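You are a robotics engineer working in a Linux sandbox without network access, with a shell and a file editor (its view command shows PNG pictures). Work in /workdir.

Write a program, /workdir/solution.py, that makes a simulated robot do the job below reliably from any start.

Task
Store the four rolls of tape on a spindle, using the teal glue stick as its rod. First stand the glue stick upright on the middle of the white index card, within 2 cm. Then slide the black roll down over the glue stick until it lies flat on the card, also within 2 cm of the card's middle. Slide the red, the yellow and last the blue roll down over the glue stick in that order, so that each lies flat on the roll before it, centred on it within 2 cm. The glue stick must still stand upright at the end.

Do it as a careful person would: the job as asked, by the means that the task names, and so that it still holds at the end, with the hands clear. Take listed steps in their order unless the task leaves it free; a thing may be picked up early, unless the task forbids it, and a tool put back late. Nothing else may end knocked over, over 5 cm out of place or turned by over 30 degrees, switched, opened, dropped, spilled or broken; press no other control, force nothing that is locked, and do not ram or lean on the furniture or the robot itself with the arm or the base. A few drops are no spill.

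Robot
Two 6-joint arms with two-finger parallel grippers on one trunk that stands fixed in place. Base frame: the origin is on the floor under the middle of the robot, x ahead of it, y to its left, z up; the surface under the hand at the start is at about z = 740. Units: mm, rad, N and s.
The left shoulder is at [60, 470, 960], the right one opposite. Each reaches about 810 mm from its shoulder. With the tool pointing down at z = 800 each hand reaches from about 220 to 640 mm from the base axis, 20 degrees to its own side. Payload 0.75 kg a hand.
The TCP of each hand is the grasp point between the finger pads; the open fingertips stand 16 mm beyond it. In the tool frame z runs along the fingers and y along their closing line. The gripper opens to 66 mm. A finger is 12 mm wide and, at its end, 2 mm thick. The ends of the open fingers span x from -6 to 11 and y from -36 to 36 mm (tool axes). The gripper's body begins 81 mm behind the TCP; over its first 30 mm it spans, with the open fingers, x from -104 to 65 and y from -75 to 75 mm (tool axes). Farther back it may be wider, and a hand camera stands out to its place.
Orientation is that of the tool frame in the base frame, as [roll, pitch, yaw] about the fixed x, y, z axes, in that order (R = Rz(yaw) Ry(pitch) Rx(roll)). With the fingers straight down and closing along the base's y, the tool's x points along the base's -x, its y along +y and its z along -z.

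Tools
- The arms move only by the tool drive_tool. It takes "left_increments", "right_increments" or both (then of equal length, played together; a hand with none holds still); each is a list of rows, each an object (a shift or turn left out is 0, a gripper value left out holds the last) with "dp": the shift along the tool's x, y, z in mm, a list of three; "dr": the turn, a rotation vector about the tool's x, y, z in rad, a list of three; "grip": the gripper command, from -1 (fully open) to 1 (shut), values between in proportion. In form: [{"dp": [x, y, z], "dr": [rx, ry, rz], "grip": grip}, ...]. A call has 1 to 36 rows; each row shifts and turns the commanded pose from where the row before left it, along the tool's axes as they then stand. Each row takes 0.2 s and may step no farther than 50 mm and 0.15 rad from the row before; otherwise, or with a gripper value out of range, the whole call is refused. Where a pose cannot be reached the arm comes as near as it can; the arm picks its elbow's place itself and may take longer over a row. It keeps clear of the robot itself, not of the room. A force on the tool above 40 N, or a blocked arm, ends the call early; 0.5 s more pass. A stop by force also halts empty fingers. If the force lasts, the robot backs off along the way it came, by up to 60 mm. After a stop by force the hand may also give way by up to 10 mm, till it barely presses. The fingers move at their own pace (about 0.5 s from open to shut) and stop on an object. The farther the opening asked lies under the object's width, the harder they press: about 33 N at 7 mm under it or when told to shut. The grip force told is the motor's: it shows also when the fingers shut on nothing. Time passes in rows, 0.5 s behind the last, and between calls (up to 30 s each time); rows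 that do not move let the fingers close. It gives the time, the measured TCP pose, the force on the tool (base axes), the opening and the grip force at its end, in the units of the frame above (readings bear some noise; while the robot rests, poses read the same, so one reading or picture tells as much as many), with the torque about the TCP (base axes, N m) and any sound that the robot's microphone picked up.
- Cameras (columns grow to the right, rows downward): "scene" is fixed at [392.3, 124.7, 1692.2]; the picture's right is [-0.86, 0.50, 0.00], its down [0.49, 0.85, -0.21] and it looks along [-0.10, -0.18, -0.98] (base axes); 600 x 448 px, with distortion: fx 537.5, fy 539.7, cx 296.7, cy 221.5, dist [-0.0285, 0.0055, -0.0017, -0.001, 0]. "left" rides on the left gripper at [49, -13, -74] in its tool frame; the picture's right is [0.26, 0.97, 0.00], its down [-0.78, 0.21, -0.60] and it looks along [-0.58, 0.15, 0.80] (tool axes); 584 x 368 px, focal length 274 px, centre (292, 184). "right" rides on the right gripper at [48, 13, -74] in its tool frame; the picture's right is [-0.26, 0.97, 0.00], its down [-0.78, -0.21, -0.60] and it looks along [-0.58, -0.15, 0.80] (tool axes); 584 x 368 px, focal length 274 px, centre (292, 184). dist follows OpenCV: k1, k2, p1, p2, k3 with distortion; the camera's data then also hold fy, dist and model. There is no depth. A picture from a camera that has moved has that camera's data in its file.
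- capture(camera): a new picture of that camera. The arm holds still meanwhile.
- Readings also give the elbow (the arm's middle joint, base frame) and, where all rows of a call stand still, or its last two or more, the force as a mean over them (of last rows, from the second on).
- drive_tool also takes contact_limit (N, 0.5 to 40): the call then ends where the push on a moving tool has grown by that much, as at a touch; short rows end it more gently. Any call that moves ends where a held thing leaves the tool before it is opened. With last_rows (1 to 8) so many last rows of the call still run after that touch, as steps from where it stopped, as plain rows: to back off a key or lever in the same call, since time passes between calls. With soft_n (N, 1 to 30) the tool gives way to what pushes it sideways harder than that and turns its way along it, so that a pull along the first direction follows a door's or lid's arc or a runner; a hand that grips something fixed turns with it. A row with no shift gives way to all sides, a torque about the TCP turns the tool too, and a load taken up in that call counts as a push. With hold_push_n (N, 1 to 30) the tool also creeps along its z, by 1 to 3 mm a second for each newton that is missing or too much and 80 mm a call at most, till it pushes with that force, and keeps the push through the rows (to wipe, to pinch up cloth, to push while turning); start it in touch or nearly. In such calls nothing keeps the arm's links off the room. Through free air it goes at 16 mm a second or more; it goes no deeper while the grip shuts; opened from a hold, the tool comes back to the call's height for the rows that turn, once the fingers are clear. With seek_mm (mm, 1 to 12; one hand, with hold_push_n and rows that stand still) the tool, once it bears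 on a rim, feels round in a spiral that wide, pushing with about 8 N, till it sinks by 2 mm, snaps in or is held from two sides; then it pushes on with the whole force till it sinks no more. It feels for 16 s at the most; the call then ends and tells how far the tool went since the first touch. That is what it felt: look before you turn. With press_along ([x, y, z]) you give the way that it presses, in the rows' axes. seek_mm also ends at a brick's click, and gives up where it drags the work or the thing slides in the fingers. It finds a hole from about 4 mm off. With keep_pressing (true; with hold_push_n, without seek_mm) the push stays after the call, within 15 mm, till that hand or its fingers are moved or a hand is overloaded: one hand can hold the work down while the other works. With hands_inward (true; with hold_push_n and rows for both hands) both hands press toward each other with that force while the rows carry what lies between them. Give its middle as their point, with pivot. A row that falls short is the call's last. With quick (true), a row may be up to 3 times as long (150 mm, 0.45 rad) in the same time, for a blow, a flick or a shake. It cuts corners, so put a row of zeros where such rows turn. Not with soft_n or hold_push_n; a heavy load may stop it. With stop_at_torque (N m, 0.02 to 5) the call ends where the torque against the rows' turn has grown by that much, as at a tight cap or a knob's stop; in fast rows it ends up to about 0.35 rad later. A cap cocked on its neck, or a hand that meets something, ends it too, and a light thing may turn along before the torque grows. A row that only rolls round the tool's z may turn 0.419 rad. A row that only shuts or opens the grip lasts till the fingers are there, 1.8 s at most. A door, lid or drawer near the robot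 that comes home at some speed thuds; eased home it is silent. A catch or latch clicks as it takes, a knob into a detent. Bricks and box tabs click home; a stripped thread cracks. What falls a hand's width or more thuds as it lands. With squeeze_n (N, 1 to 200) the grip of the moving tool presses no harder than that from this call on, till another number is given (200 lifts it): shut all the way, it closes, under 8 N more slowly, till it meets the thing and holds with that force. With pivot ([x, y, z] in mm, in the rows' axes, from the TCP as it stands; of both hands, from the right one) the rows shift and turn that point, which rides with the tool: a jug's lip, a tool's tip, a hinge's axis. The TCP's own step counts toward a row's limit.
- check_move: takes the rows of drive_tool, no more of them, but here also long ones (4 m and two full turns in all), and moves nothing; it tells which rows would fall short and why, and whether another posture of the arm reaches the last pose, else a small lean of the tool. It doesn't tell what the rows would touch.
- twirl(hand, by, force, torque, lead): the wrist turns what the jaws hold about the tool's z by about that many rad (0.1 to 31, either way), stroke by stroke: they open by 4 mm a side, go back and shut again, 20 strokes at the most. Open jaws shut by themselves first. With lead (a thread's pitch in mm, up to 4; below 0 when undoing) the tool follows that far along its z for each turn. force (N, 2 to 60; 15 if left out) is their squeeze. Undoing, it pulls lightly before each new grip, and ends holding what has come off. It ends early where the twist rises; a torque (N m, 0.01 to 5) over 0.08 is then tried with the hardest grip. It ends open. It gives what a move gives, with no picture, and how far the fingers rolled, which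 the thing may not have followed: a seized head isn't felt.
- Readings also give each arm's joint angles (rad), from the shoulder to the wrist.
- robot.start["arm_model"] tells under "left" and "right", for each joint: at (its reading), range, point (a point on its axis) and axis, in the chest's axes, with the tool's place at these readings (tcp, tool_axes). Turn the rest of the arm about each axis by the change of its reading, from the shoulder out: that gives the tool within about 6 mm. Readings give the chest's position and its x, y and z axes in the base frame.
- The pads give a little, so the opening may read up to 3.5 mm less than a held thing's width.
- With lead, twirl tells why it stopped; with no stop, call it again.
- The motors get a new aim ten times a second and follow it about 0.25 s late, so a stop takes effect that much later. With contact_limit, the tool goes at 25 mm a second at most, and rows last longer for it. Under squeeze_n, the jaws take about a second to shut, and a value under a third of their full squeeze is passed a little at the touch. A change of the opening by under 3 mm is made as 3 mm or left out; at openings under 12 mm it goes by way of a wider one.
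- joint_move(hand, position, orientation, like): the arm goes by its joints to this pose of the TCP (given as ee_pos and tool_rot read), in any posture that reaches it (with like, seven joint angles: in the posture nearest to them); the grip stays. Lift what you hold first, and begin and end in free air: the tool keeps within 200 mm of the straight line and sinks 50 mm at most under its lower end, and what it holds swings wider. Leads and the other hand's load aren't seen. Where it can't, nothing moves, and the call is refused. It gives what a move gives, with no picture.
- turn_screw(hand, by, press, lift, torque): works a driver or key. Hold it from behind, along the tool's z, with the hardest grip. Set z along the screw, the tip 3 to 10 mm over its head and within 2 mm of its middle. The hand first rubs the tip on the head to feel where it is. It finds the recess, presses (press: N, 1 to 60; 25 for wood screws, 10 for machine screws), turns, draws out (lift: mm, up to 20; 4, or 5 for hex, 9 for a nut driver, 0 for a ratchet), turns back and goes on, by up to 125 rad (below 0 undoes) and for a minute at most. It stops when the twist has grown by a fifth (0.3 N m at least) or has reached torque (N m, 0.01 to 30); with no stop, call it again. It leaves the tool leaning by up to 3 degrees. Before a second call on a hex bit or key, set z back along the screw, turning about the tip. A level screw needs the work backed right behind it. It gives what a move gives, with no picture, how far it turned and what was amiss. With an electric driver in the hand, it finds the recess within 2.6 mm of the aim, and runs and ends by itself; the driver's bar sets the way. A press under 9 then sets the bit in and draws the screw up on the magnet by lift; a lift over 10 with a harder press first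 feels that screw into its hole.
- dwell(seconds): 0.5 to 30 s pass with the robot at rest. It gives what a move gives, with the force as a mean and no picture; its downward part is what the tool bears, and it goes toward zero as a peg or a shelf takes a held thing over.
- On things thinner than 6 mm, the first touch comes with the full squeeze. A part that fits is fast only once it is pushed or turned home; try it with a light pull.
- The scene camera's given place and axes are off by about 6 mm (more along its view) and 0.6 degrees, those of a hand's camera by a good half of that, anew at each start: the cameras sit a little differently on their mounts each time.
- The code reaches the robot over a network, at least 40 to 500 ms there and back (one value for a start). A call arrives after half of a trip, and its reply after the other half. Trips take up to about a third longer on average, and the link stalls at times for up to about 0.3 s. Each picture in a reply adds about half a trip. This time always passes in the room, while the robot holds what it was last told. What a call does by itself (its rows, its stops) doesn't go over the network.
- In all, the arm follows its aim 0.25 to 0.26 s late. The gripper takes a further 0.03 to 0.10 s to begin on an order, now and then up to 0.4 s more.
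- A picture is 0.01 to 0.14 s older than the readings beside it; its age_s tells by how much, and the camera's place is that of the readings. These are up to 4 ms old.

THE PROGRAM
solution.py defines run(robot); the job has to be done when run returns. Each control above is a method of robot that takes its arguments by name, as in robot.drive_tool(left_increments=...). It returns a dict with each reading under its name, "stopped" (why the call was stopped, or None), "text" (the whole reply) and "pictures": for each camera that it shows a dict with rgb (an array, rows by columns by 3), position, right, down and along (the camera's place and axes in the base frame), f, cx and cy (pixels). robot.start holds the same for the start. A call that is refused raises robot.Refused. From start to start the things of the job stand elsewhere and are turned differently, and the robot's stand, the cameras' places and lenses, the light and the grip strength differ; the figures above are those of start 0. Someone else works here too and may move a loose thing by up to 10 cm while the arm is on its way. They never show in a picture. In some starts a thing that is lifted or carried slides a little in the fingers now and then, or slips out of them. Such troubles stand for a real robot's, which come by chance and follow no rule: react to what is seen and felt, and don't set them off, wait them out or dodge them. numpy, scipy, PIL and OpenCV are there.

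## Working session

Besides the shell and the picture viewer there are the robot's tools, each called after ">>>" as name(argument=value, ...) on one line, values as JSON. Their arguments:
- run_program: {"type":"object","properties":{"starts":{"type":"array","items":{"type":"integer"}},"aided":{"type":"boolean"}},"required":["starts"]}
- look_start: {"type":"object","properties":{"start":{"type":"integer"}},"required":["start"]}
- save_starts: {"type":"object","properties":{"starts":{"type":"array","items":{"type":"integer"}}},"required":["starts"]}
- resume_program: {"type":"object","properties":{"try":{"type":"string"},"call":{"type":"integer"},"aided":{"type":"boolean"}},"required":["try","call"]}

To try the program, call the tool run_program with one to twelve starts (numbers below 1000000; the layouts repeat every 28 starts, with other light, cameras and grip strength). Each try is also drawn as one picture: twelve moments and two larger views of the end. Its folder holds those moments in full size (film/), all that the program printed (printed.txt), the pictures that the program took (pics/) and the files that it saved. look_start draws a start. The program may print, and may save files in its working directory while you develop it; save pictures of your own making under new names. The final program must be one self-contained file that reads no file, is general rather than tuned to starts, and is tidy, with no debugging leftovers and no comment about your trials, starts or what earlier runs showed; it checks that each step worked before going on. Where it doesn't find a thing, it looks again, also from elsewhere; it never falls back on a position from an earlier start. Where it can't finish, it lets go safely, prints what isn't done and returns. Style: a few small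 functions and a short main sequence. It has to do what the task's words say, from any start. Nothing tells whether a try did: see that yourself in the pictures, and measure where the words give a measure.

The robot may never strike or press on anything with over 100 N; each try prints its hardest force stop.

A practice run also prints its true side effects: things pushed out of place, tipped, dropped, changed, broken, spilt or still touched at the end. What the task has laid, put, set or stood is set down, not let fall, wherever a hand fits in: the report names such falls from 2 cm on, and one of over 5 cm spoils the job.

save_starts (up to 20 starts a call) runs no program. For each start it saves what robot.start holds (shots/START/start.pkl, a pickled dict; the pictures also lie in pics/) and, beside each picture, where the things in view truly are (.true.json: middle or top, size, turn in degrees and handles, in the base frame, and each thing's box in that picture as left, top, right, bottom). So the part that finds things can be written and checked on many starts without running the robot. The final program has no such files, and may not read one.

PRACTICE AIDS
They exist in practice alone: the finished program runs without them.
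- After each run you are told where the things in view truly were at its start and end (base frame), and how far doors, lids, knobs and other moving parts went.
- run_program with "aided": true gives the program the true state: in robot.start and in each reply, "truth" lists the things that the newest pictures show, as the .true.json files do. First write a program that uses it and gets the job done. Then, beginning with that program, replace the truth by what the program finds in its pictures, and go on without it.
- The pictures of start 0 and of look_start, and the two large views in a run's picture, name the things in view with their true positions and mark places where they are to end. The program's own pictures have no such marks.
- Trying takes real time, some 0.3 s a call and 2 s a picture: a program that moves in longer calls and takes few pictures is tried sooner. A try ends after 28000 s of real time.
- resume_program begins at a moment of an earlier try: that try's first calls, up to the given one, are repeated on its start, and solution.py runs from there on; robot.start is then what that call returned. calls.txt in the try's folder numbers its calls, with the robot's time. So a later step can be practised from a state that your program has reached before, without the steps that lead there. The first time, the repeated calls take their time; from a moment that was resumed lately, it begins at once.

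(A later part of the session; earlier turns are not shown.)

>>> run_program(starts=[18,19,20,21,22,23,24,25,26,27])

```text
start 18: the program ran to its end; ended at 640 s after 250 calls; force stops 0; side effects: none; picture: runs/023_start18/film.png
truly, at the start (base frame, mm): glue stick middle [470.0, 50.0, 781.0], turned -90.0 degrees; index card middle [308.0, -72.0, 740.0], turned 105.0 degrees; insulating tape roll middle [458.0, -165.0, 749.0], turned 138.0 degrees; insulating tape roll middle [568.0, -279.0, 749.0], turned 48.0 degrees; insulating tape roll middle [338.0, -238.0, 749.0], turned -53.0 degrees; insulating tape roll middle [295.0, 66.0, 749.0], turned -59.0 degrees; glue stick cap middle [470.0, 50.0, 820.0], turned -90.0 degrees; kitchen scale tare button middle [578.0, -171.0, 759.0], slid to -0.0 (shut 0.0, open 2.0); dust cloth middle [593.0, -526.0, 741.0], its own corners [[497.0, -432.0, 741.0], [495.0, -619.0, 742.0], [682.0, -613.0, 744.0], [684.0, -426.0, 743.0]], 95% lying open; large gear wheel middle [595.0, 109.0, 825.0], turned -90.0 degrees; large gear wheel middle [591.0, 155.0, 825.0], turned -90.0 degrees; large gear wheel middle [623.0, 134.0, 825.0], turned -90.0 degrees; five-hole strut middle [596.0, 225.0, 826.0], turned 10.0 degrees; kitchen scale middle [660.0, -110.0, 749.0], turned -86.0 degrees; five-hole strut middle [595.0, 241.0, 826.0], turned 7.0 degrees; five-hole strut middle [594.0, 257.0, 826.0], turned 4.0 degrees
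truly, at the end (base frame, mm): index card middle [308.0, -72.0, 740.0], turned 105.0 degrees; insulating tape roll middle [312.0, -70.0, 750.0], turned 153.0 degrees; insulating tape roll middle [311.0, -72.0, 769.0], turned 73.0 degrees; insulating tape roll middle [311.0, -70.0, 788.0], turned -42.0 degrees; insulating tape roll middle [310.0, -73.0, 807.0], turned -58.0 degrees; plastic bag middle [584.0, 376.0, 886.0]; large gear wheel middle [572.0, 415.0, 825.0], turned -90.0 degrees; dust cloth middle [593.0, -526.0, 741.0], its own corners [[497.0, -432.0, 741.0], [495.0, -619.0, 742.0], [682.0, -613.0, 744.0], [684.0, -426.0, 743.0]], 95% lying open; five-hole strut middle [594.0, 257.0, 826.0], turned 4.0 degrees; small model wheel middle [675.0, 397.0, 831.0], turned -90.0 degrees; five-hole strut middle [595.0, 241.0, 826.0], turned 7.0 degrees; five-hole strut middle [596.0, 225.0, 826.0], turned 10.0 degrees; three-hole strut middle [702.0, 394.0, 826.0], turned -86.0 degrees; sorting tray middle [677.0, 272.0, 840.0], turned -86.0 degrees; paper box middle [624.0, 706.0, 763.0], turned -145.0 degrees; three-hole strut middle [738.0, 421.0, 826.0], turned -8.0 degrees
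truly, parts that move: kitchen scale tare button slides from 0 (shut) to 2 (open) mm: -0 at the start, -0 to -0 on the way, -0 at the end

start 19: the program ran to its end; ended at 611 s after 248 calls; force stops 0; side effects: none; picture: runs/023_start19/film.png
truly, at the start (base frame, mm): glue stick middle [420.0, 100.0, 781.0], turned -90.0 degrees; index card middle [266.0, -39.0, 740.0], turned 140.0 degrees; insulating tape roll middle [444.0, -71.0, 749.0], turned 4.0 degrees; insulating tape roll middle [564.0, -234.0, 749.0], turned -90.0 degrees; insulating tape roll middle [372.0, -184.0, 749.0], turned -168.0 degrees; insulating tape roll middle [397.0, 249.0, 749.0], turned 165.0 degrees; glue stick cap middle [420.0, 100.0, 820.0], turned -90.0 degrees; large gear wheel middle [545.0, 159.0, 825.0], turned -90.0 degrees; large gear wheel middle [541.0, 205.0, 825.0], turned -90.0 degrees; large gear wheel middle [573.0, 184.0, 825.0], turned -90.0 degrees; five-hole strut middle [546.0, 275.0, 826.0], turned 10.0 degrees; kitchen scale tare button middle [528.0, -121.0, 759.0], slid to -0.0 (shut 0.0, open 2.0); bent strut middle [642.0, 289.0, 836.0], turned 91.0 degrees; sorting tray middle [627.0, 322.0, 840.0], turned -86.0 degrees; kitchen scale middle [610.0, -60.0, 749.0], turned -86.0 degrees; bent strut middle [680.0, 271.0, 837.0], turned -75.0 degrees
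truly, at the end (base frame, mm): index card middle [266.0, -38.0, 740.0], turned 140.0 degrees; insulating tape roll middle [268.0, -40.0, 750.0], turned 18.0 degrees; insulating tape roll middle [268.0, -40.0, 769.0], turned -61.0 degrees; insulating tape roll middle [268.0, -39.0, 788.0], turned -145.0 degrees; insulating tape roll middle [267.0, -40.0, 807.0], turned 0.0 degrees; plastic bag middle [534.0, 426.0, 886.0]; dust cloth middle [543.0, -476.0, 741.0], its own corners [[447.0, -382.0, 741.0], [445.0, -569.0, 742.0], [632.0, -563.0, 744.0], [634.0, -376.0, 743.0]], 95% lying open; five-hole strut middle [546.0, 275.0, 826.0], turned 10.0 degrees; sorting tray middle [627.0, 322.0, 840.0], turned -86.0 degrees; large gear wheel middle [541.0, 205.0, 825.0], turned -90.0 degrees; parts tub middle [627.0, 322.0, 805.0], turned -86.0 degrees; large gear wheel middle [545.0, 159.0, 825.0], turned -90.0 degrees
truly, parts that move: kitchen scale tare button slides from 0 (shut) to 2 (open) mm: -0 at the start, -0 to -0 on the way, -0 at the end; computer power button slides from 0 (shut) to 2 (open) mm: -0 at the start, -0 to -0 on the way, -0 at the end

start 20: the program ran to its end; ended at 796 s after 328 calls; force stops 0; side effects: none; picture: runs/023_start20/film.png
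truly, at the start (base frame, mm): glue stick middle [470.0, 100.0, 781.0], turned -90.0 degrees; index card middle [316.0, 20.0, 740.0], turned -44.0 degrees; insulating tape roll middle [442.0, -54.0, 749.0], turned 10.0 degrees; insulating tape roll middle [584.0, -250.0, 749.0], turned 64.0 degrees; insulating tape roll middle [353.0, -122.0, 749.0], turned -25.0 degrees; insulating tape roll middle [377.0, 198.0, 749.0], turned 149.0 degrees; glue stick cap middle [470.0, 100.0, 820.0], turned -90.0 degrees; large gear wheel middle [591.0, 205.0, 825.0], turned -90.0 degrees; large gear wheel middle [595.0, 159.0, 825.0], turned -90.0 degrees; five-hole strut middle [596.0, 275.0, 826.0], turned 10.0 degrees; large gear wheel middle [623.0, 184.0, 825.0], turned -90.0 degrees; five-hole strut middle [595.0, 291.0, 826.0], turned 7.0 degrees; five-hole strut middle [594.0, 307.0, 826.0], turned 4.0 degrees; plastic bag middle [584.0, 426.0, 886.0]; sorting tray middle [677.0, 322.0, 840.0], turned -86.0 degrees; bent strut middle [692.0, 289.0, 836.0], turned 91.0 degrees
truly, at the end (base frame, mm): index card middle [316.0, 20.0, 740.0], turned -44.0 degrees; insulating tape roll middle [319.0, 21.0, 750.0], turned 34.0 degrees; insulating tape roll middle [318.0, 21.0, 769.0], turned 169.0 degrees; insulating tape roll middle [317.0, 20.0, 788.0], turned -11.0 degrees; insulating tape roll middle [318.0, 19.0, 807.0], turned 134.0 degrees; plastic bag middle [584.0, 426.0, 886.0]; five-hole strut middle [594.0, 307.0, 826.0], turned 4.0 degrees; dust cloth middle [593.0, -476.0, 741.0], its own corners [[497.0, -382.0, 741.0], [495.0, -569.0, 742.0], [682.0, -563.0, 744.0], [684.0, -376.0, 743.0]], 95% lying open; five-hole strut middle [595.0, 291.0, 826.0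], turned 7.0 degrees; five-hole strut middle [596.0, 275.0, 826.0], turned 10.0 degrees; sorting tray middle [677.0, 322.0, 840.0], turned -86.0 degrees; large gear wheel middle [591.0, 205.0, 825.0], turned -90.0 degrees; parts tub middle [677.0, 322.0, 805.0], turned -86.0 degrees
truly, parts that move: kitchen scale tare button slides from 0 (shut) to 2 (open) mm: -0 at the start, -0 to -0 on the way, -0 at the end; computer power button slides from 0 (shut) to 2 (open) mm: -0 at the start, -0 to -0 on the way, -0 at the end

start 21: the program ran to its end; ended at 597 s after 251 calls; force stops 0; side effects: none; picture: runs/023_start21/film.png
truly, at the start (base frame, mm): glue stick middle [420.0, 100.0, 781.0], turned -90.0 degrees; index card middle [374.0, 15.0, 740.0], turned 12.0 degrees; insulating tape roll middle [356.0, -89.0, 749.0], turned -21.0 degrees; insulating tape roll middle [417.0, -278.0, 749.0], turned -50.0 degrees; insulating tape roll middle [293.0, -195.0, 749.0], turned -5.0 degrees; insulating tape roll middle [285.0, 114.0, 749.0], turned -88.0 degrees; glue stick cap middle [420.0, 100.0, 820.0], turned -90.0 degrees; kitchen scale tare button middle [528.0, -121.0, 759.0], slid to -0.0 (shut 0.0, open 2.0); large gear wheel middle [573.0, 184.0, 825.0], turned -90.0 degrees; five-hole strut middle [546.0, 275.0, 826.0], turned 10.0 degrees; five-hole strut middle [545.0, 291.0, 826.0], turned 7.0 degrees; kitchen scale middle [610.0, -60.0, 749.0], turned -86.0 degrees; five-hole strut middle [544.0, 307.0, 826.0], turned 4.0 degrees; dust cloth middle [543.0, -476.0, 741.0], its own corners [[447.0, -382.0, 741.0], [446.0, -569.0, 742.0], [632.0, -563.0, 744.0], [634.0, -376.0, 743.0]], 95% lying open; square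 axle middle [679.0, 172.0, 831.0], turned 47.0 degrees; bent strut middle [678.0, 170.0, 826.0], turned 125.0 degrees
truly, at the end (base frame, mm): index card middle [374.0, 15.0, 740.0], turned 12.0 degrees; insulating tape roll middle [375.0, 16.0, 750.0], turned -79.0 degrees; insulating tape roll middle [375.0, 15.0, 769.0], turned -16.0 degrees; insulating tape roll middle [374.0, 15.0, 788.0], turned 10.0 degrees; insulating tape roll middle [375.0, 14.0, 807.0], turned -54.0 degrees; plastic bag middle [534.0, 426.0, 886.0]; large gear wheel middle [522.0, 465.0, 825.0], turned -90.0 degrees; five-hole strut middle [544.0, 307.0, 826.0], turned 4.0 degrees; dust cloth middle [543.0, -476.0, 741.0], its own corners [[447.0, -382.0, 741.0], [446.0, -569.0, 742.0], [632.0, -563.0, 744.0], [634.0, -376.0, 743.0]], 95% lying open; five-hole strut middle [545.0, 291.0, 826.0], turned 7.0 degrees; small model wheel middle [625.0, 447.0, 831.0], turned -90.0 degrees; five-hole strut middle [546.0, 275.0, 826.0], turned 10.0 degrees; sorting tray middle [627.0, 322.0, 840.0], turned -86.0 degrees; large gear wheel middle [541.0, 205.0, 825.0], turned -90.0 degrees; parts tub middle [627.0, 322.0, 805.0], turned -86.0 degrees; three-hole strut middle [688.0, 471.0, 826.0], turned -8.0 degrees
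truly, parts that move: kitchen scale tare button slides from 0 (shut) to 2 (open) mm: -0 at the start, -0 to -0 on the way, -0 at the end; computer power button slides from 0 (shut) to 2 (open) mm: -0 at the start, -0 to -0 on the way, -0 at the end

start 22: the program ran to its end; ended at 590 s after 250 calls; force stops 0; side effects: none; picture: runs/023_start22/film.png
truly, at the start (base frame, mm): glue stick middle [470.0, 150.0, 781.0], turned -90.0 degrees; index card middle [301.0, 54.0, 740.0], turned -54.0 degrees; insulating tape roll middle [448.0, -101.0, 749.0], turned -89.0 degrees; insulating tape roll middle [437.0, -203.0, 749.0], turned -116.0 degrees; insulating tape roll middle [301.0, -138.0, 749.0], turned 173.0 degrees; insulating tape roll middle [369.0, 269.0, 749.0], turned 173.0 degrees; glue stick cap middle [470.0, 150.0, 820.0], turned -90.0 degrees; kitchen scale tare button middle [578.0, -71.0, 759.0], slid to -0.0 (shut 0.0, open 2.0); large gear wheel middle [595.0, 209.0, 825.0], turned -90.0 degrees; kitchen scale middle [660.0, -10.0, 749.0], turned -86.0 degrees; large gear wheel middle [591.0, 255.0, 825.0], turned -90.0 degrees; large gear wheel middle [623.0, 234.0, 825.0], turned -90.0 degrees; five-hole strut middle [596.0, 325.0, 826.0], turned 10.0 degrees; five-hole strut middle [595.0, 341.0, 826.0], turned 7.0 degrees; dust cloth middle [593.0, -426.0, 741.0], its own corners [[497.0, -332.0, 741.0], [495.0, -519.0, 742.0], [682.0, -513.0, 744.0], [684.0, -326.0, 743.0]], 95% lying open; five-hole strut middle [594.0, 357.0, 826.0], turned 4.0 degrees
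truly, at the end (base frame, mm): index card middle [301.0, 54.0, 740.0], turned -54.0 degrees; insulating tape roll middle [304.0, 52.0, 750.0], turned -74.0 degrees; insulating tape roll middle [304.0, 53.0, 769.0], turned -86.0 degrees; insulating tape roll middle [304.0, 52.0, 788.0], turned -171.0 degrees; insulating tape roll middle [304.0, 51.0, 807.0], turned 143.0 degrees; plastic bag middle [584.0, 476.0, 886.0]; five-hole strut middle [594.0, 357.0, 826.0], turned 4.0 degrees; five-hole strut middle [595.0, 341.0, 826.0], turned 7.0 degrees; five-hole strut middle [596.0, 325.0, 826.0], turned 10.0 degrees; dust cloth middle [593.0, -426.0, 741.0], its own corners [[497.0, -332.0, 741.0], [495.0, -519.0, 742.0], [682.0, -513.0, 744.0], [684.0, -326.0, 743.0]], 95% lying open; large gear wheel middle [591.0, 255.0, 825.0], turned -90.0 degrees; sorting tray middle [677.0, 372.0, 840.0], turned -86.0 degrees; parts tub middle [677.0, 372.0, 805.0], turned -86.0 degrees; large gear wheel middle [595.0, 209.0, 825.0], turned -90.0 degrees; large gear wheel middle [623.0, 234.0, 825.0], turned -90.0 degrees; bent strut middle [692.0, 339.0, 836.0], turned 91.0 degrees
truly, parts that move: kitchen scale tare button slides from 0 (shut) to 2 (open) mm: -0 at the start, -0 to -0 on the way, -0 at the end; computer power button slides from 0 (shut) to 2 (open) mm: -0 at the start, -0 to -0 on the way, -0 at the end

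start 23: the program ran to its end; ended at 526 s after 232 calls; force stops 0; side effects: none; picture: runs/023_start23/film.png
truly, at the start (base frame, mm): glue stick middle [420.0, 150.0, 781.0], turned -90.0 degrees; index card middle [276.0, 39.0, 740.0], turned -7.0 degrees; insulating tape roll middle [417.0, -65.0, 749.0], turned -78.0 degrees; insulating tape roll middle [487.0, -179.0, 749.0], turned -167.0 degrees; insulating tape roll middle [324.0, -85.0, 749.0], turned -96.0 degrees; insulating tape roll middle [261.0, 185.0, 749.0], turned -112.0 degrees; glue stick cap middle [420.0, 150.0, 820.0], turned -90.0 degrees; large gear wheel middle [573.0, 234.0, 825.0], turned -90.0 degrees; five-hole strut middle [546.0, 325.0, 826.0], turned 10.0 degrees; kitchen scale tare button middle [528.0, -71.0, 759.0], slid to -0.0 (shut 0.0, open 2.0); five-hole strut middle [545.0, 341.0, 826.0], turned 7.0 degrees; three-hole strut middle [645.0, 333.0, 834.0], turned -154.0 degrees; bent strut middle [642.0, 339.0, 836.0], turned 91.0 degrees; four-hole strut middle [676.0, 263.0, 826.0], turned 40.0 degrees; bent strut middle [681.0, 262.0, 834.0], turned -44.0 degrees; kitchen scale middle [610.0, -10.0, 749.0], turned -86.0 degrees
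truly, at the end (base frame, mm): index card middle [276.0, 39.0, 740.0], turned -7.0 degrees; insulating tape roll middle [277.0, 42.0, 750.0], turned -47.0 degrees; insulating tape roll middle [275.0, 40.0, 769.0], turned -122.0 degrees; insulating tape roll middle [277.0, 39.0, 788.0], turned -81.0 degrees; insulating tape roll middle [277.0, 39.0, 807.0], turned -128.0 degrees; plastic bag middle [534.0, 476.0, 886.0]; five-hole strut middle [544.0, 357.0, 826.0], turned 4.0 degrees; five-hole strut middle [545.0, 341.0, 826.0], turned 7.0 degrees; five-hole strut middle [546.0, 325.0, 826.0], turned 10.0 degrees; computer power button middle [649.0, -450.0, 970.0], slid to -0.0 (shut 0.0, open 2.0); sorting tray middle [627.0, 372.0, 840.0], turned -86.0 degrees; dust cloth middle [543.0, -426.0, 741.0], its own corners [[447.0, -332.0, 741.0], [445.0, -519.0, 742.0], [632.0, -513.0, 744.0], [634.0, -326.0, 743.0]], 95% lying open; large gear wheel middle [541.0, 255.0, 825.0], turned -90.0 degrees; parts tub middle [627.0, 372.0, 805.0], turned -86.0 degrees; bent strut middle [642.0, 339.0, 836.0], turned 91.0 degrees; three-hole strut middle [645.0, 333.0, 834.0], turned -154.0 degrees
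truly, parts that move: kitchen scale tare button slides from 0 (shut) to 2 (open) mm: -0 at the start, -0 to -0 on the way, -0 at the end; computer power button slides from 0 (shut) to 2 (open) mm: -0 at the start, -0 to -0 on the way, -0 at the end

start 24: the program ran to its end; ended at 568 s after 248 calls; force stops 0; side effects: none; picture: runs/023_start24/film.png
truly, at the start (base frame, mm): glue stick middle [470.0, 150.0, 781.0], turned -90.0 degrees; index card middle [337.0, 25.0, 740.0], turned -1.0 degrees; insulating tape roll middle [454.0, -66.0, 749.0], turned 79.0 degrees; insulating tape roll middle [423.0, -267.0, 749.0], turned 125.0 degrees; insulating tape roll middle [270.0, -91.0, 749.0], turned -129.0 degrees; insulating tape roll middle [302.0, 257.0, 749.0], turned 0.0 degrees; glue stick cap middle [470.0, 150.0, 820.0], turned -90.0 degrees; kitchen scale tare button middle [578.0, -71.0, 759.0], slid to -0.0 (shut 0.0, open 2.0); large gear wheel middle [595.0, 209.0, 825.0], turned -90.0 degrees; large gear wheel middle [591.0, 255.0, 825.0], turned -90.0 degrees; large gear wheel middle [623.0, 234.0, 825.0], turned -90.0 degrees; five-hole strut middle [596.0, 325.0, 826.0], turned 10.0 degrees; five-hole strut middle [595.0, 341.0, 826.0], turned 7.0 degrees; kitchen scale middle [660.0, -10.0, 749.0], turned -86.0 degrees
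truly, at the end (base frame, mm): index card middle [337.0, 25.0, 740.0], turned -1.0 degrees; insulating tape roll middle [340.0, 25.0, 750.0], turned 94.0 degrees; insulating tape roll middle [339.0, 24.0, 769.0], turned 155.0 degrees; insulating tape roll middle [339.0, 25.0, 788.0], turned -113.0 degrees; insulating tape roll middle [340.0, 23.0, 807.0], turned -15.0 degrees; dust cloth middle [593.0, -426.0, 741.0], its own corners [[497.0, -332.0, 741.0], [495.0, -519.0, 742.0], [682.0, -513.0, 744.0], [684.0, -326.0, 743.0]], 95% lying open; large gear wheel middle [591.0, 255.0, 825.0], turned -90.0 degrees; sorting tray middle [677.0, 372.0, 840.0], turned -86.0 degrees; parts tub middle [677.0, 372.0, 805.0], turned -86.0 degrees; large gear wheel middle [595.0, 209.0, 825.0], turned -90.0 degrees
truly, parts that move: kitchen scale tare button slides from 0 (shut) to 2 (open) mm: -0 at the start, -0 to -0 on the way, -0 at the end; computer power button slides from 0 (shut) to 2 (open) mm: -0 at the start, -0 to -0 on the way, -0 at the end

start 25: the program ran to its end; ended at 579 s after 248 calls; force stops 0; side effects: none; picture: runs/023_start25/film.png
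truly, at the start (base frame, mm): glue stick middle [470.0, 100.0, 781.0], turned -90.0 degrees; index card middle [326.0, 50.0, 740.0], turned -1.0 degrees; insulating tape roll middle [490.0, -77.0, 749.0], turned 110.0 degrees; insulating tape roll middle [580.0, -266.0, 749.0], turned -137.0 degrees; insulating tape roll middle [327.0, -136.0, 749.0], turned -138.0 degrees; insulating tape roll middle [353.0, 200.0, 749.0], turned -69.0 degrees; glue stick cap middle [470.0, 100.0, 820.0], turned -90.0 degrees; large gear wheel middle [595.0, 159.0, 825.0], turned -90.0 degrees; large gear wheel middle [591.0, 205.0, 825.0], turned -90.0 degrees; large gear wheel middle [623.0, 184.0, 825.0], turned -90.0 degrees; five-hole strut middle [596.0, 275.0, 826.0], turned 10.0 degrees; five-hole strut middle [595.0, 291.0, 826.0], turned 7.0 degrees; five-hole strut middle [594.0, 307.0, 826.0], turned 4.0 degrees; kitchen scale tare button middle [578.0, -121.0, 759.0], slid to -0.0 (shut 0.0, open 2.0); plastic bag middle [584.0, 426.0, 886.0]; square axle middle [676.0, 299.0, 828.0], turned 121.0 degrees
truly, at the end (base frame, mm): index card middle [326.0, 50.0, 740.0], turned -1.0 degrees; insulating tape roll middle [329.0, 49.0, 750.0], turned 125.0 degrees; insulating tape roll middle [329.0, 48.0, 769.0], turned -91.0 degrees; insulating tape roll middle [329.0, 49.0, 788.0], turned -127.0 degrees; insulating tape roll middle [329.0, 48.0, 807.0], turned -84.0 degrees; plastic bag middle [584.0, 426.0, 886.0]; large gear wheel middle [572.0, 465.0, 825.0], turned -90.0 degrees; dust cloth middle [593.0, -476.0, 741.0], its own corners [[497.0, -382.0, 741.0], [495.0, -569.0, 742.0], [682.0, -563.0, 744.0], [684.0, -376.0, 743.0]], 95% lying open; computer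 power button middle [699.0, -500.0, 970.0], slid to -0.0 (shut 0.0, open 2.0); five-hole strut middle [594.0, 307.0, 826.0], turned 4.0 degrees; five-hole strut middle [595.0, 291.0, 826.0], turned 7.0 degrees; five-hole strut middle [596.0, 275.0, 826.0], turned 10.0 degrees; small model wheel middle [675.0, 447.0, 831.0], turned -90.0 degrees; three-hole strut middle [702.0, 444.0, 826.0], turned -86.0 degrees; sorting tray middle [677.0, 322.0, 840.0], turned -86.0 degrees; large gear wheel middle [591.0, 205.0, 825.0], turned -90.0 degrees
truly, parts that move: kitchen scale tare button slides from 0 (shut) to 2 (open) mm: -0 at the start, -0 to -0 on the way, -0 at the end; computer power button slides from 0 (shut) to 2 (open) mm: -0 at the start, -0 to -0 on the way, -0 at the end

start 26: the program ran to its end; ended at 570 s after 241 calls; force stops 0; side effects: none; picture: runs/023_start26/film.png
truly, at the start (base frame, mm): glue stick middle [420.0, 100.0, 781.0], turned -90.0 degrees; index card middle [318.0, 49.0, 740.0], turned 166.0 degrees; insulating tape roll middle [431.0, -86.0, 749.0], turned 105.0 degrees; insulating tape roll middle [319.0, -237.0, 749.0], turned 44.0 degrees; insulating tape roll middle [258.0, -120.0, 749.0], turned 148.0 degrees; insulating tape roll middle [299.0, 219.0, 749.0], turned 43.0 degrees; glue stick cap middle [420.0, 100.0, 820.0], turned -90.0 degrees; large gear wheel middle [541.0, 205.0, 825.0], turned -90.0 degrees; large gear wheel middle [545.0, 159.0, 825.0], turned -90.0 degrees; five-hole strut middle [546.0, 275.0, 826.0], turned 10.0 degrees; five-hole strut middle [545.0, 291.0, 826.0], turned 7.0 degrees; large gear wheel middle [573.0, 184.0, 825.0], turned -90.0 degrees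; five-hole strut middle [544.0, 307.0, 826.0], turned 4.0 degrees; kitchen scale tare button middle [528.0, -121.0, 759.0], slid to -0.0 (shut 0.0, open 2.0); plastic bag middle [534.0, 426.0, 886.0]; sorting tray middle [627.0, 322.0, 840.0], turned -86.0 degrees
truly, at the end (base frame, mm): index card middle [318.0, 49.0, 740.0], turned 166.0 degrees; insulating tape roll middle [321.0, 50.0, 750.0], turned 120.0 degrees; insulating tape roll middle [321.0, 49.0, 769.0], turned 54.0 degrees; insulating tape roll middle [321.0, 49.0, 788.0], turned 164.0 degrees; insulating tape roll middle [319.0, 49.0, 807.0], turned 27.0 degrees; plastic bag middle [534.0, 426.0, 886.0]; dust cloth middle [543.0, -476.0, 741.0], its own corners [[447.0, -382.0, 741.0], [445.0, -569.0, 742.0], [632.0, -563.0, 744.0], [634.0, -376.0, 743.0]], 95% lying open; five-hole strut middle [544.0, 307.0, 826.0], turned 4.0 degrees; five-hole strut middle [545.0, 291.0, 826.0], turned 7.0 degrees; five-hole strut middle [546.0, 275.0, 826.0], turned 10.0 degrees; sorting tray middle [627.0, 322.0, 840.0], turned -86.0 degrees; parts tub middle [627.0, 322.0, 805.0], turned -86.0 degrees; large gear wheel middle [541.0, 205.0, 825.0], turned -90.0 degrees; bent strut middle [642.0, 289.0, 836.0], turned 91.0 degrees; three-hole strut middle [645.0, 283.0, 834.0], turned -154.0 degrees
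truly, parts that move: kitchen scale tare button slides from 0 (shut) to 2 (open) mm: -0 at the start, -0 to -0 on the way, -0 at the end; computer power button slides from 0 (shut) to 2 (open) mm: -0 at the start, -0 to -0 on the way, -0 at the end

start 27: the program ran to its end; ended at 543 s after 245 calls; force stops 0; side effects: none; picture: runs/023_start27/film.png
truly, at the start (base frame, mm): glue stick middle [420.0, 100.0, 781.0], turned -90.0 degrees; index card middle [275.0, -26.0, 740.0], turned 8.0 degrees; insulating tape roll middle [422.0, -51.0, 749.0], turned -89.0 degrees; insulating tape roll middle [490.0, -257.0, 749.0], turned -90.0 degrees; insulating tape roll middle [339.0, -140.0, 749.0], turned -74.0 degrees; insulating tape roll middle [317.0, 84.0, 749.0], turned -138.0 degrees; glue stick cap middle [420.0, 100.0, 820.0], turned -90.0 degrees; large gear wheel middle [545.0, 159.0, 825.0], turned -90.0 degrees; large gear wheel middle [541.0, 205.0, 825.0], turned -90.0 degrees; kitchen scale tare button middle [528.0, -121.0, 759.0], slid to -0.0 (shut 0.0, open 2.0); large gear wheel middle [573.0, 184.0, 825.0], turned -90.0 degrees; five-hole strut middle [546.0, 275.0, 826.0], turned 10.0 degrees; computer power button middle [649.0, -500.0, 970.0], slid to -0.0 (shut 0.0, open 2.0); five-hole strut middle [545.0, 291.0, 826.0], turned 7.0 degrees; five-hole strut middle [544.0, 307.0, 826.0], turned 4.0 degrees; dust cloth middle [543.0, -476.0, 741.0], its own corners [[447.0, -382.0, 741.0], [445.0, -569.0, 742.0], [632.0, -563.0, 744.0], [634.0, -376.0, 743.0]], 95% lying open
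truly, at the end (base frame, mm): index card middle [275.0, -26.0, 740.0], turned 8.0 degrees; insulating tape roll middle [277.0, -28.0, 750.0], turned -72.0 degrees; insulating tape roll middle [278.0, -28.0, 769.0], turned -59.0 degrees; insulating tape roll middle [276.0, -29.0, 788.0], turned -59.0 degrees; insulating tape roll middle [276.0, -29.0, 807.0], turned -137.0 degrees; plastic bag middle [534.0, 426.0, 886.0]; computer power button middle [649.0, -500.0, 970.0], slid to -0.0 (shut 0.0, open 2.0); five-hole strut middle [544.0, 307.0, 826.0], turned 4.0 degrees; five-hole strut middle [545.0, 291.0, 826.0], turned 7.0 degrees; dust cloth middle [543.0, -476.0, 741.0], its own corners [[447.0, -382.0, 741.0], [445.0, -569.0, 742.0], [632.0, -563.0, 744.0], [634.0, -376.0, 743.0]], 95% lying open; five-hole strut middle [546.0, 275.0, 826.0], turned 10.0 degrees; sorting tray middle [627.0, 322.0, 840.0], turned -86.0 degrees; large gear wheel middle [541.0, 205.0, 825.0], turned -90.0 degrees; square axle middle [626.0, 299.0, 828.0], turned 121.0 degrees; three-hole strut middle [620.0, 286.0, 826.0], turned 103.0 degrees; parts tub middle [627.0, 322.0, 805.0], turned -86.0 degrees
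truly, parts that move: kitchen scale tare button slides from 0 (shut) to 2 (open) mm: -0 at the start, -0 to -0 on the way, -0 at the end; computer power button slides from 0 (shut) to 2 (open) mm: -0 at the start, -0 to -0 on the way, -0 at the end
```

```bash
cd /workdir && md5sum solution.py && ls runs | tail -15 && ls runs/023_start20* && for d in runs/023_start*; do echo "== $d: $(wc -l < $d/calls.txt) lines; printed: $(wc -c < $d/printed.txt)"; grep -i -E "left the tool|thud|stopped|refus|slid|slip|fell|sound" $d/calls.txt | cut -c1-220 | head -20; done
```

```text
a821f368cf69e867a5de22d7366266f8  solution.py
022_start94
022_start96
022_start97
022_start98
022_start99
023_start18
023_start19
023_start20
023_start21
023_start22
023_start23
023_start24
023_start25
023_start26
023_start27
calls.txt
film
film.png
pics
printed.txt
solution.py
== runs/023_start18: 250 lines; printed: 0
== runs/023_start19: 248 lines; printed: 0
== runs/023_start20: 328 lines; printed: 0
== runs/023_start21: 251 lines; printed: 0
== runs/023_start22: 250 lines; printed: 0
== runs/023_start23: 232 lines; printed: 0
== runs/023_start24: 248 lines; printed: 0
== runs/023_start25: 248 lines; printed: 0
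== runs/023_start26: 241 lines; printed: 0
== runs/023_start27: 245 lines; printed: 0
```

```bash
cd /workdir && head -c 3000 runs/023_start20*/calls.txt
```

```text
1 7.0 s drive_tool
2 13.5 s drive_tool
3 13.5 s capture
4 14.5 s check_move
5 21.9 s drive_tool
6 22.0 s capture
7 22.4 s check_move
8 27.6 s drive_tool
9 27.7 s capture
10 28.0 s check_move
11 35.8 s drive_tool
12 37.4 s drive_tool
13 37.5 s capture
14 37.9 s check_move
15 45.2 s drive_tool
16 45.2 s capture
17 45.5 s check_move
18 53.2 s drive_tool
19 53.2 s capture
20 53.6 s check_move
21 61.0 s drive_tool
22 61.1 s capture
23 69.4 s drive_tool
24 69.5 s capture
25 70.4 s check_move
26 77.4 s drive_tool
27 77.5 s capture
28 77.8 s check_move
29 83.2 s drive_tool
30 83.3 s capture
31 83.6 s check_move
32 91.4 s drive_tool
33 93.0 s drive_tool
34 93.1 s capture
35 93.5 s check_move
36 100.6 s drive_tool
37 100.6 s capture
38 100.9 s check_move
39 107.8 s drive_tool
40 107.9 s capture
41 108.2 s check_move
42 114.9 s drive_tool
43 115.0 s capture
44 122.3 s drive_tool
45 122.4 s capture
46 123.2 s capture
47 123.9 s capture
48 126.9 s check_move
49 127.0 s check_move
50 134.0 s drive_tool
51 134.1 s capture
52 138.0 s drive_tool
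53 138.1 s capture
54 141.5 s drive_tool
55 141.6 s capture
56 145.5 s drive_tool
57 147.3 s drive_tool
58 149.5 s drive_tool
59 149.6 s capture
60 152.6 s drive_tool
61 156.8 s drive_tool
62 156.9 s capture
63 160.6 s drive_tool
64 160.7 s capture
65 163.7 s drive_tool
66 163.7 s capture
67 166.6 s drive_tool
68 167.8 s drive_tool
69 174.0 s drive_tool
70 181.2 s drive_tool
71 181.3 s capture
72 182.9 s capture
73 186.0 s check_move
74 186.1 s check_move
75 193.7 s drive_tool
76 193.8 s capture
77 197.6 s drive_tool
78 197.7 s capture
79 200.4 s drive_tool
80 202.2 s drive_tool
81 204.0 s drive_tool
82 205.8 s drive_tool
83 205.9 s capture
84 209.2 s drive_tool
85 211.0 s drive_tool
86 212.8 s drive_tool
87 214.6 s drive_tool
88 215.8 s drive_tool
89 215.9 s capture
90 219.5 s drive_tool
91 220.9 s drive_tool
92 225.5 s drive_tool
93 226.5 s drive_tool
94 234.3 s drive_tool
95 236.1 s drive_tool
96 236.2 s capture
97 239.7 s check_move
98 239.8 s check_move
99 247.6 s drive_tool
100 248.4 s drive_tool
101 248.5 s capture
102 252.5 s drive_tool
103 252.6 s capture
104 253.8 s drive_tool
105 259.2 s drive_tool
106 260.2 s drive_tool
107 268.1 s drive_tool
108 269.4 s drive_tool
109 269.5 s capture
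110 272.7 s check_move
111 272.8 s check_move
112 279.8 s drive_tool
113 279.9 s capture
114 283.7 s drive_tool
115 285.5 s drive_tool
116 285.6 s capture
117 288.3 s drive_tool
118 290.1 s drive_tool
119 291.9 s drive_tool
120 293.7 s drive_tool
121 295.6 s drive_tool
122 295.6 s capture
123 299.0 s drive_tool
124 300.2 s drive_tool
125 300.3 s capture
126 305.5 s drive_tool
127 310.1 s drive_tool
128 310.2 s capture
129 310.4 s capture
130 315.2 s drive_tool
131 320.6 s drive_tool
132 324.0 s drive_tool
133 325.2 s drive_tool
134 332.4 s drive_tool
135 333.4 s drive_tool
136 340.6 s drive_tool
137 347.6 s drive_tool
138 347.7 s capture
139 357.6 s drive_tool
140 357.7 s capture
141 365.9 s drive_tool
142 372.5 s drive_tool
143 
```

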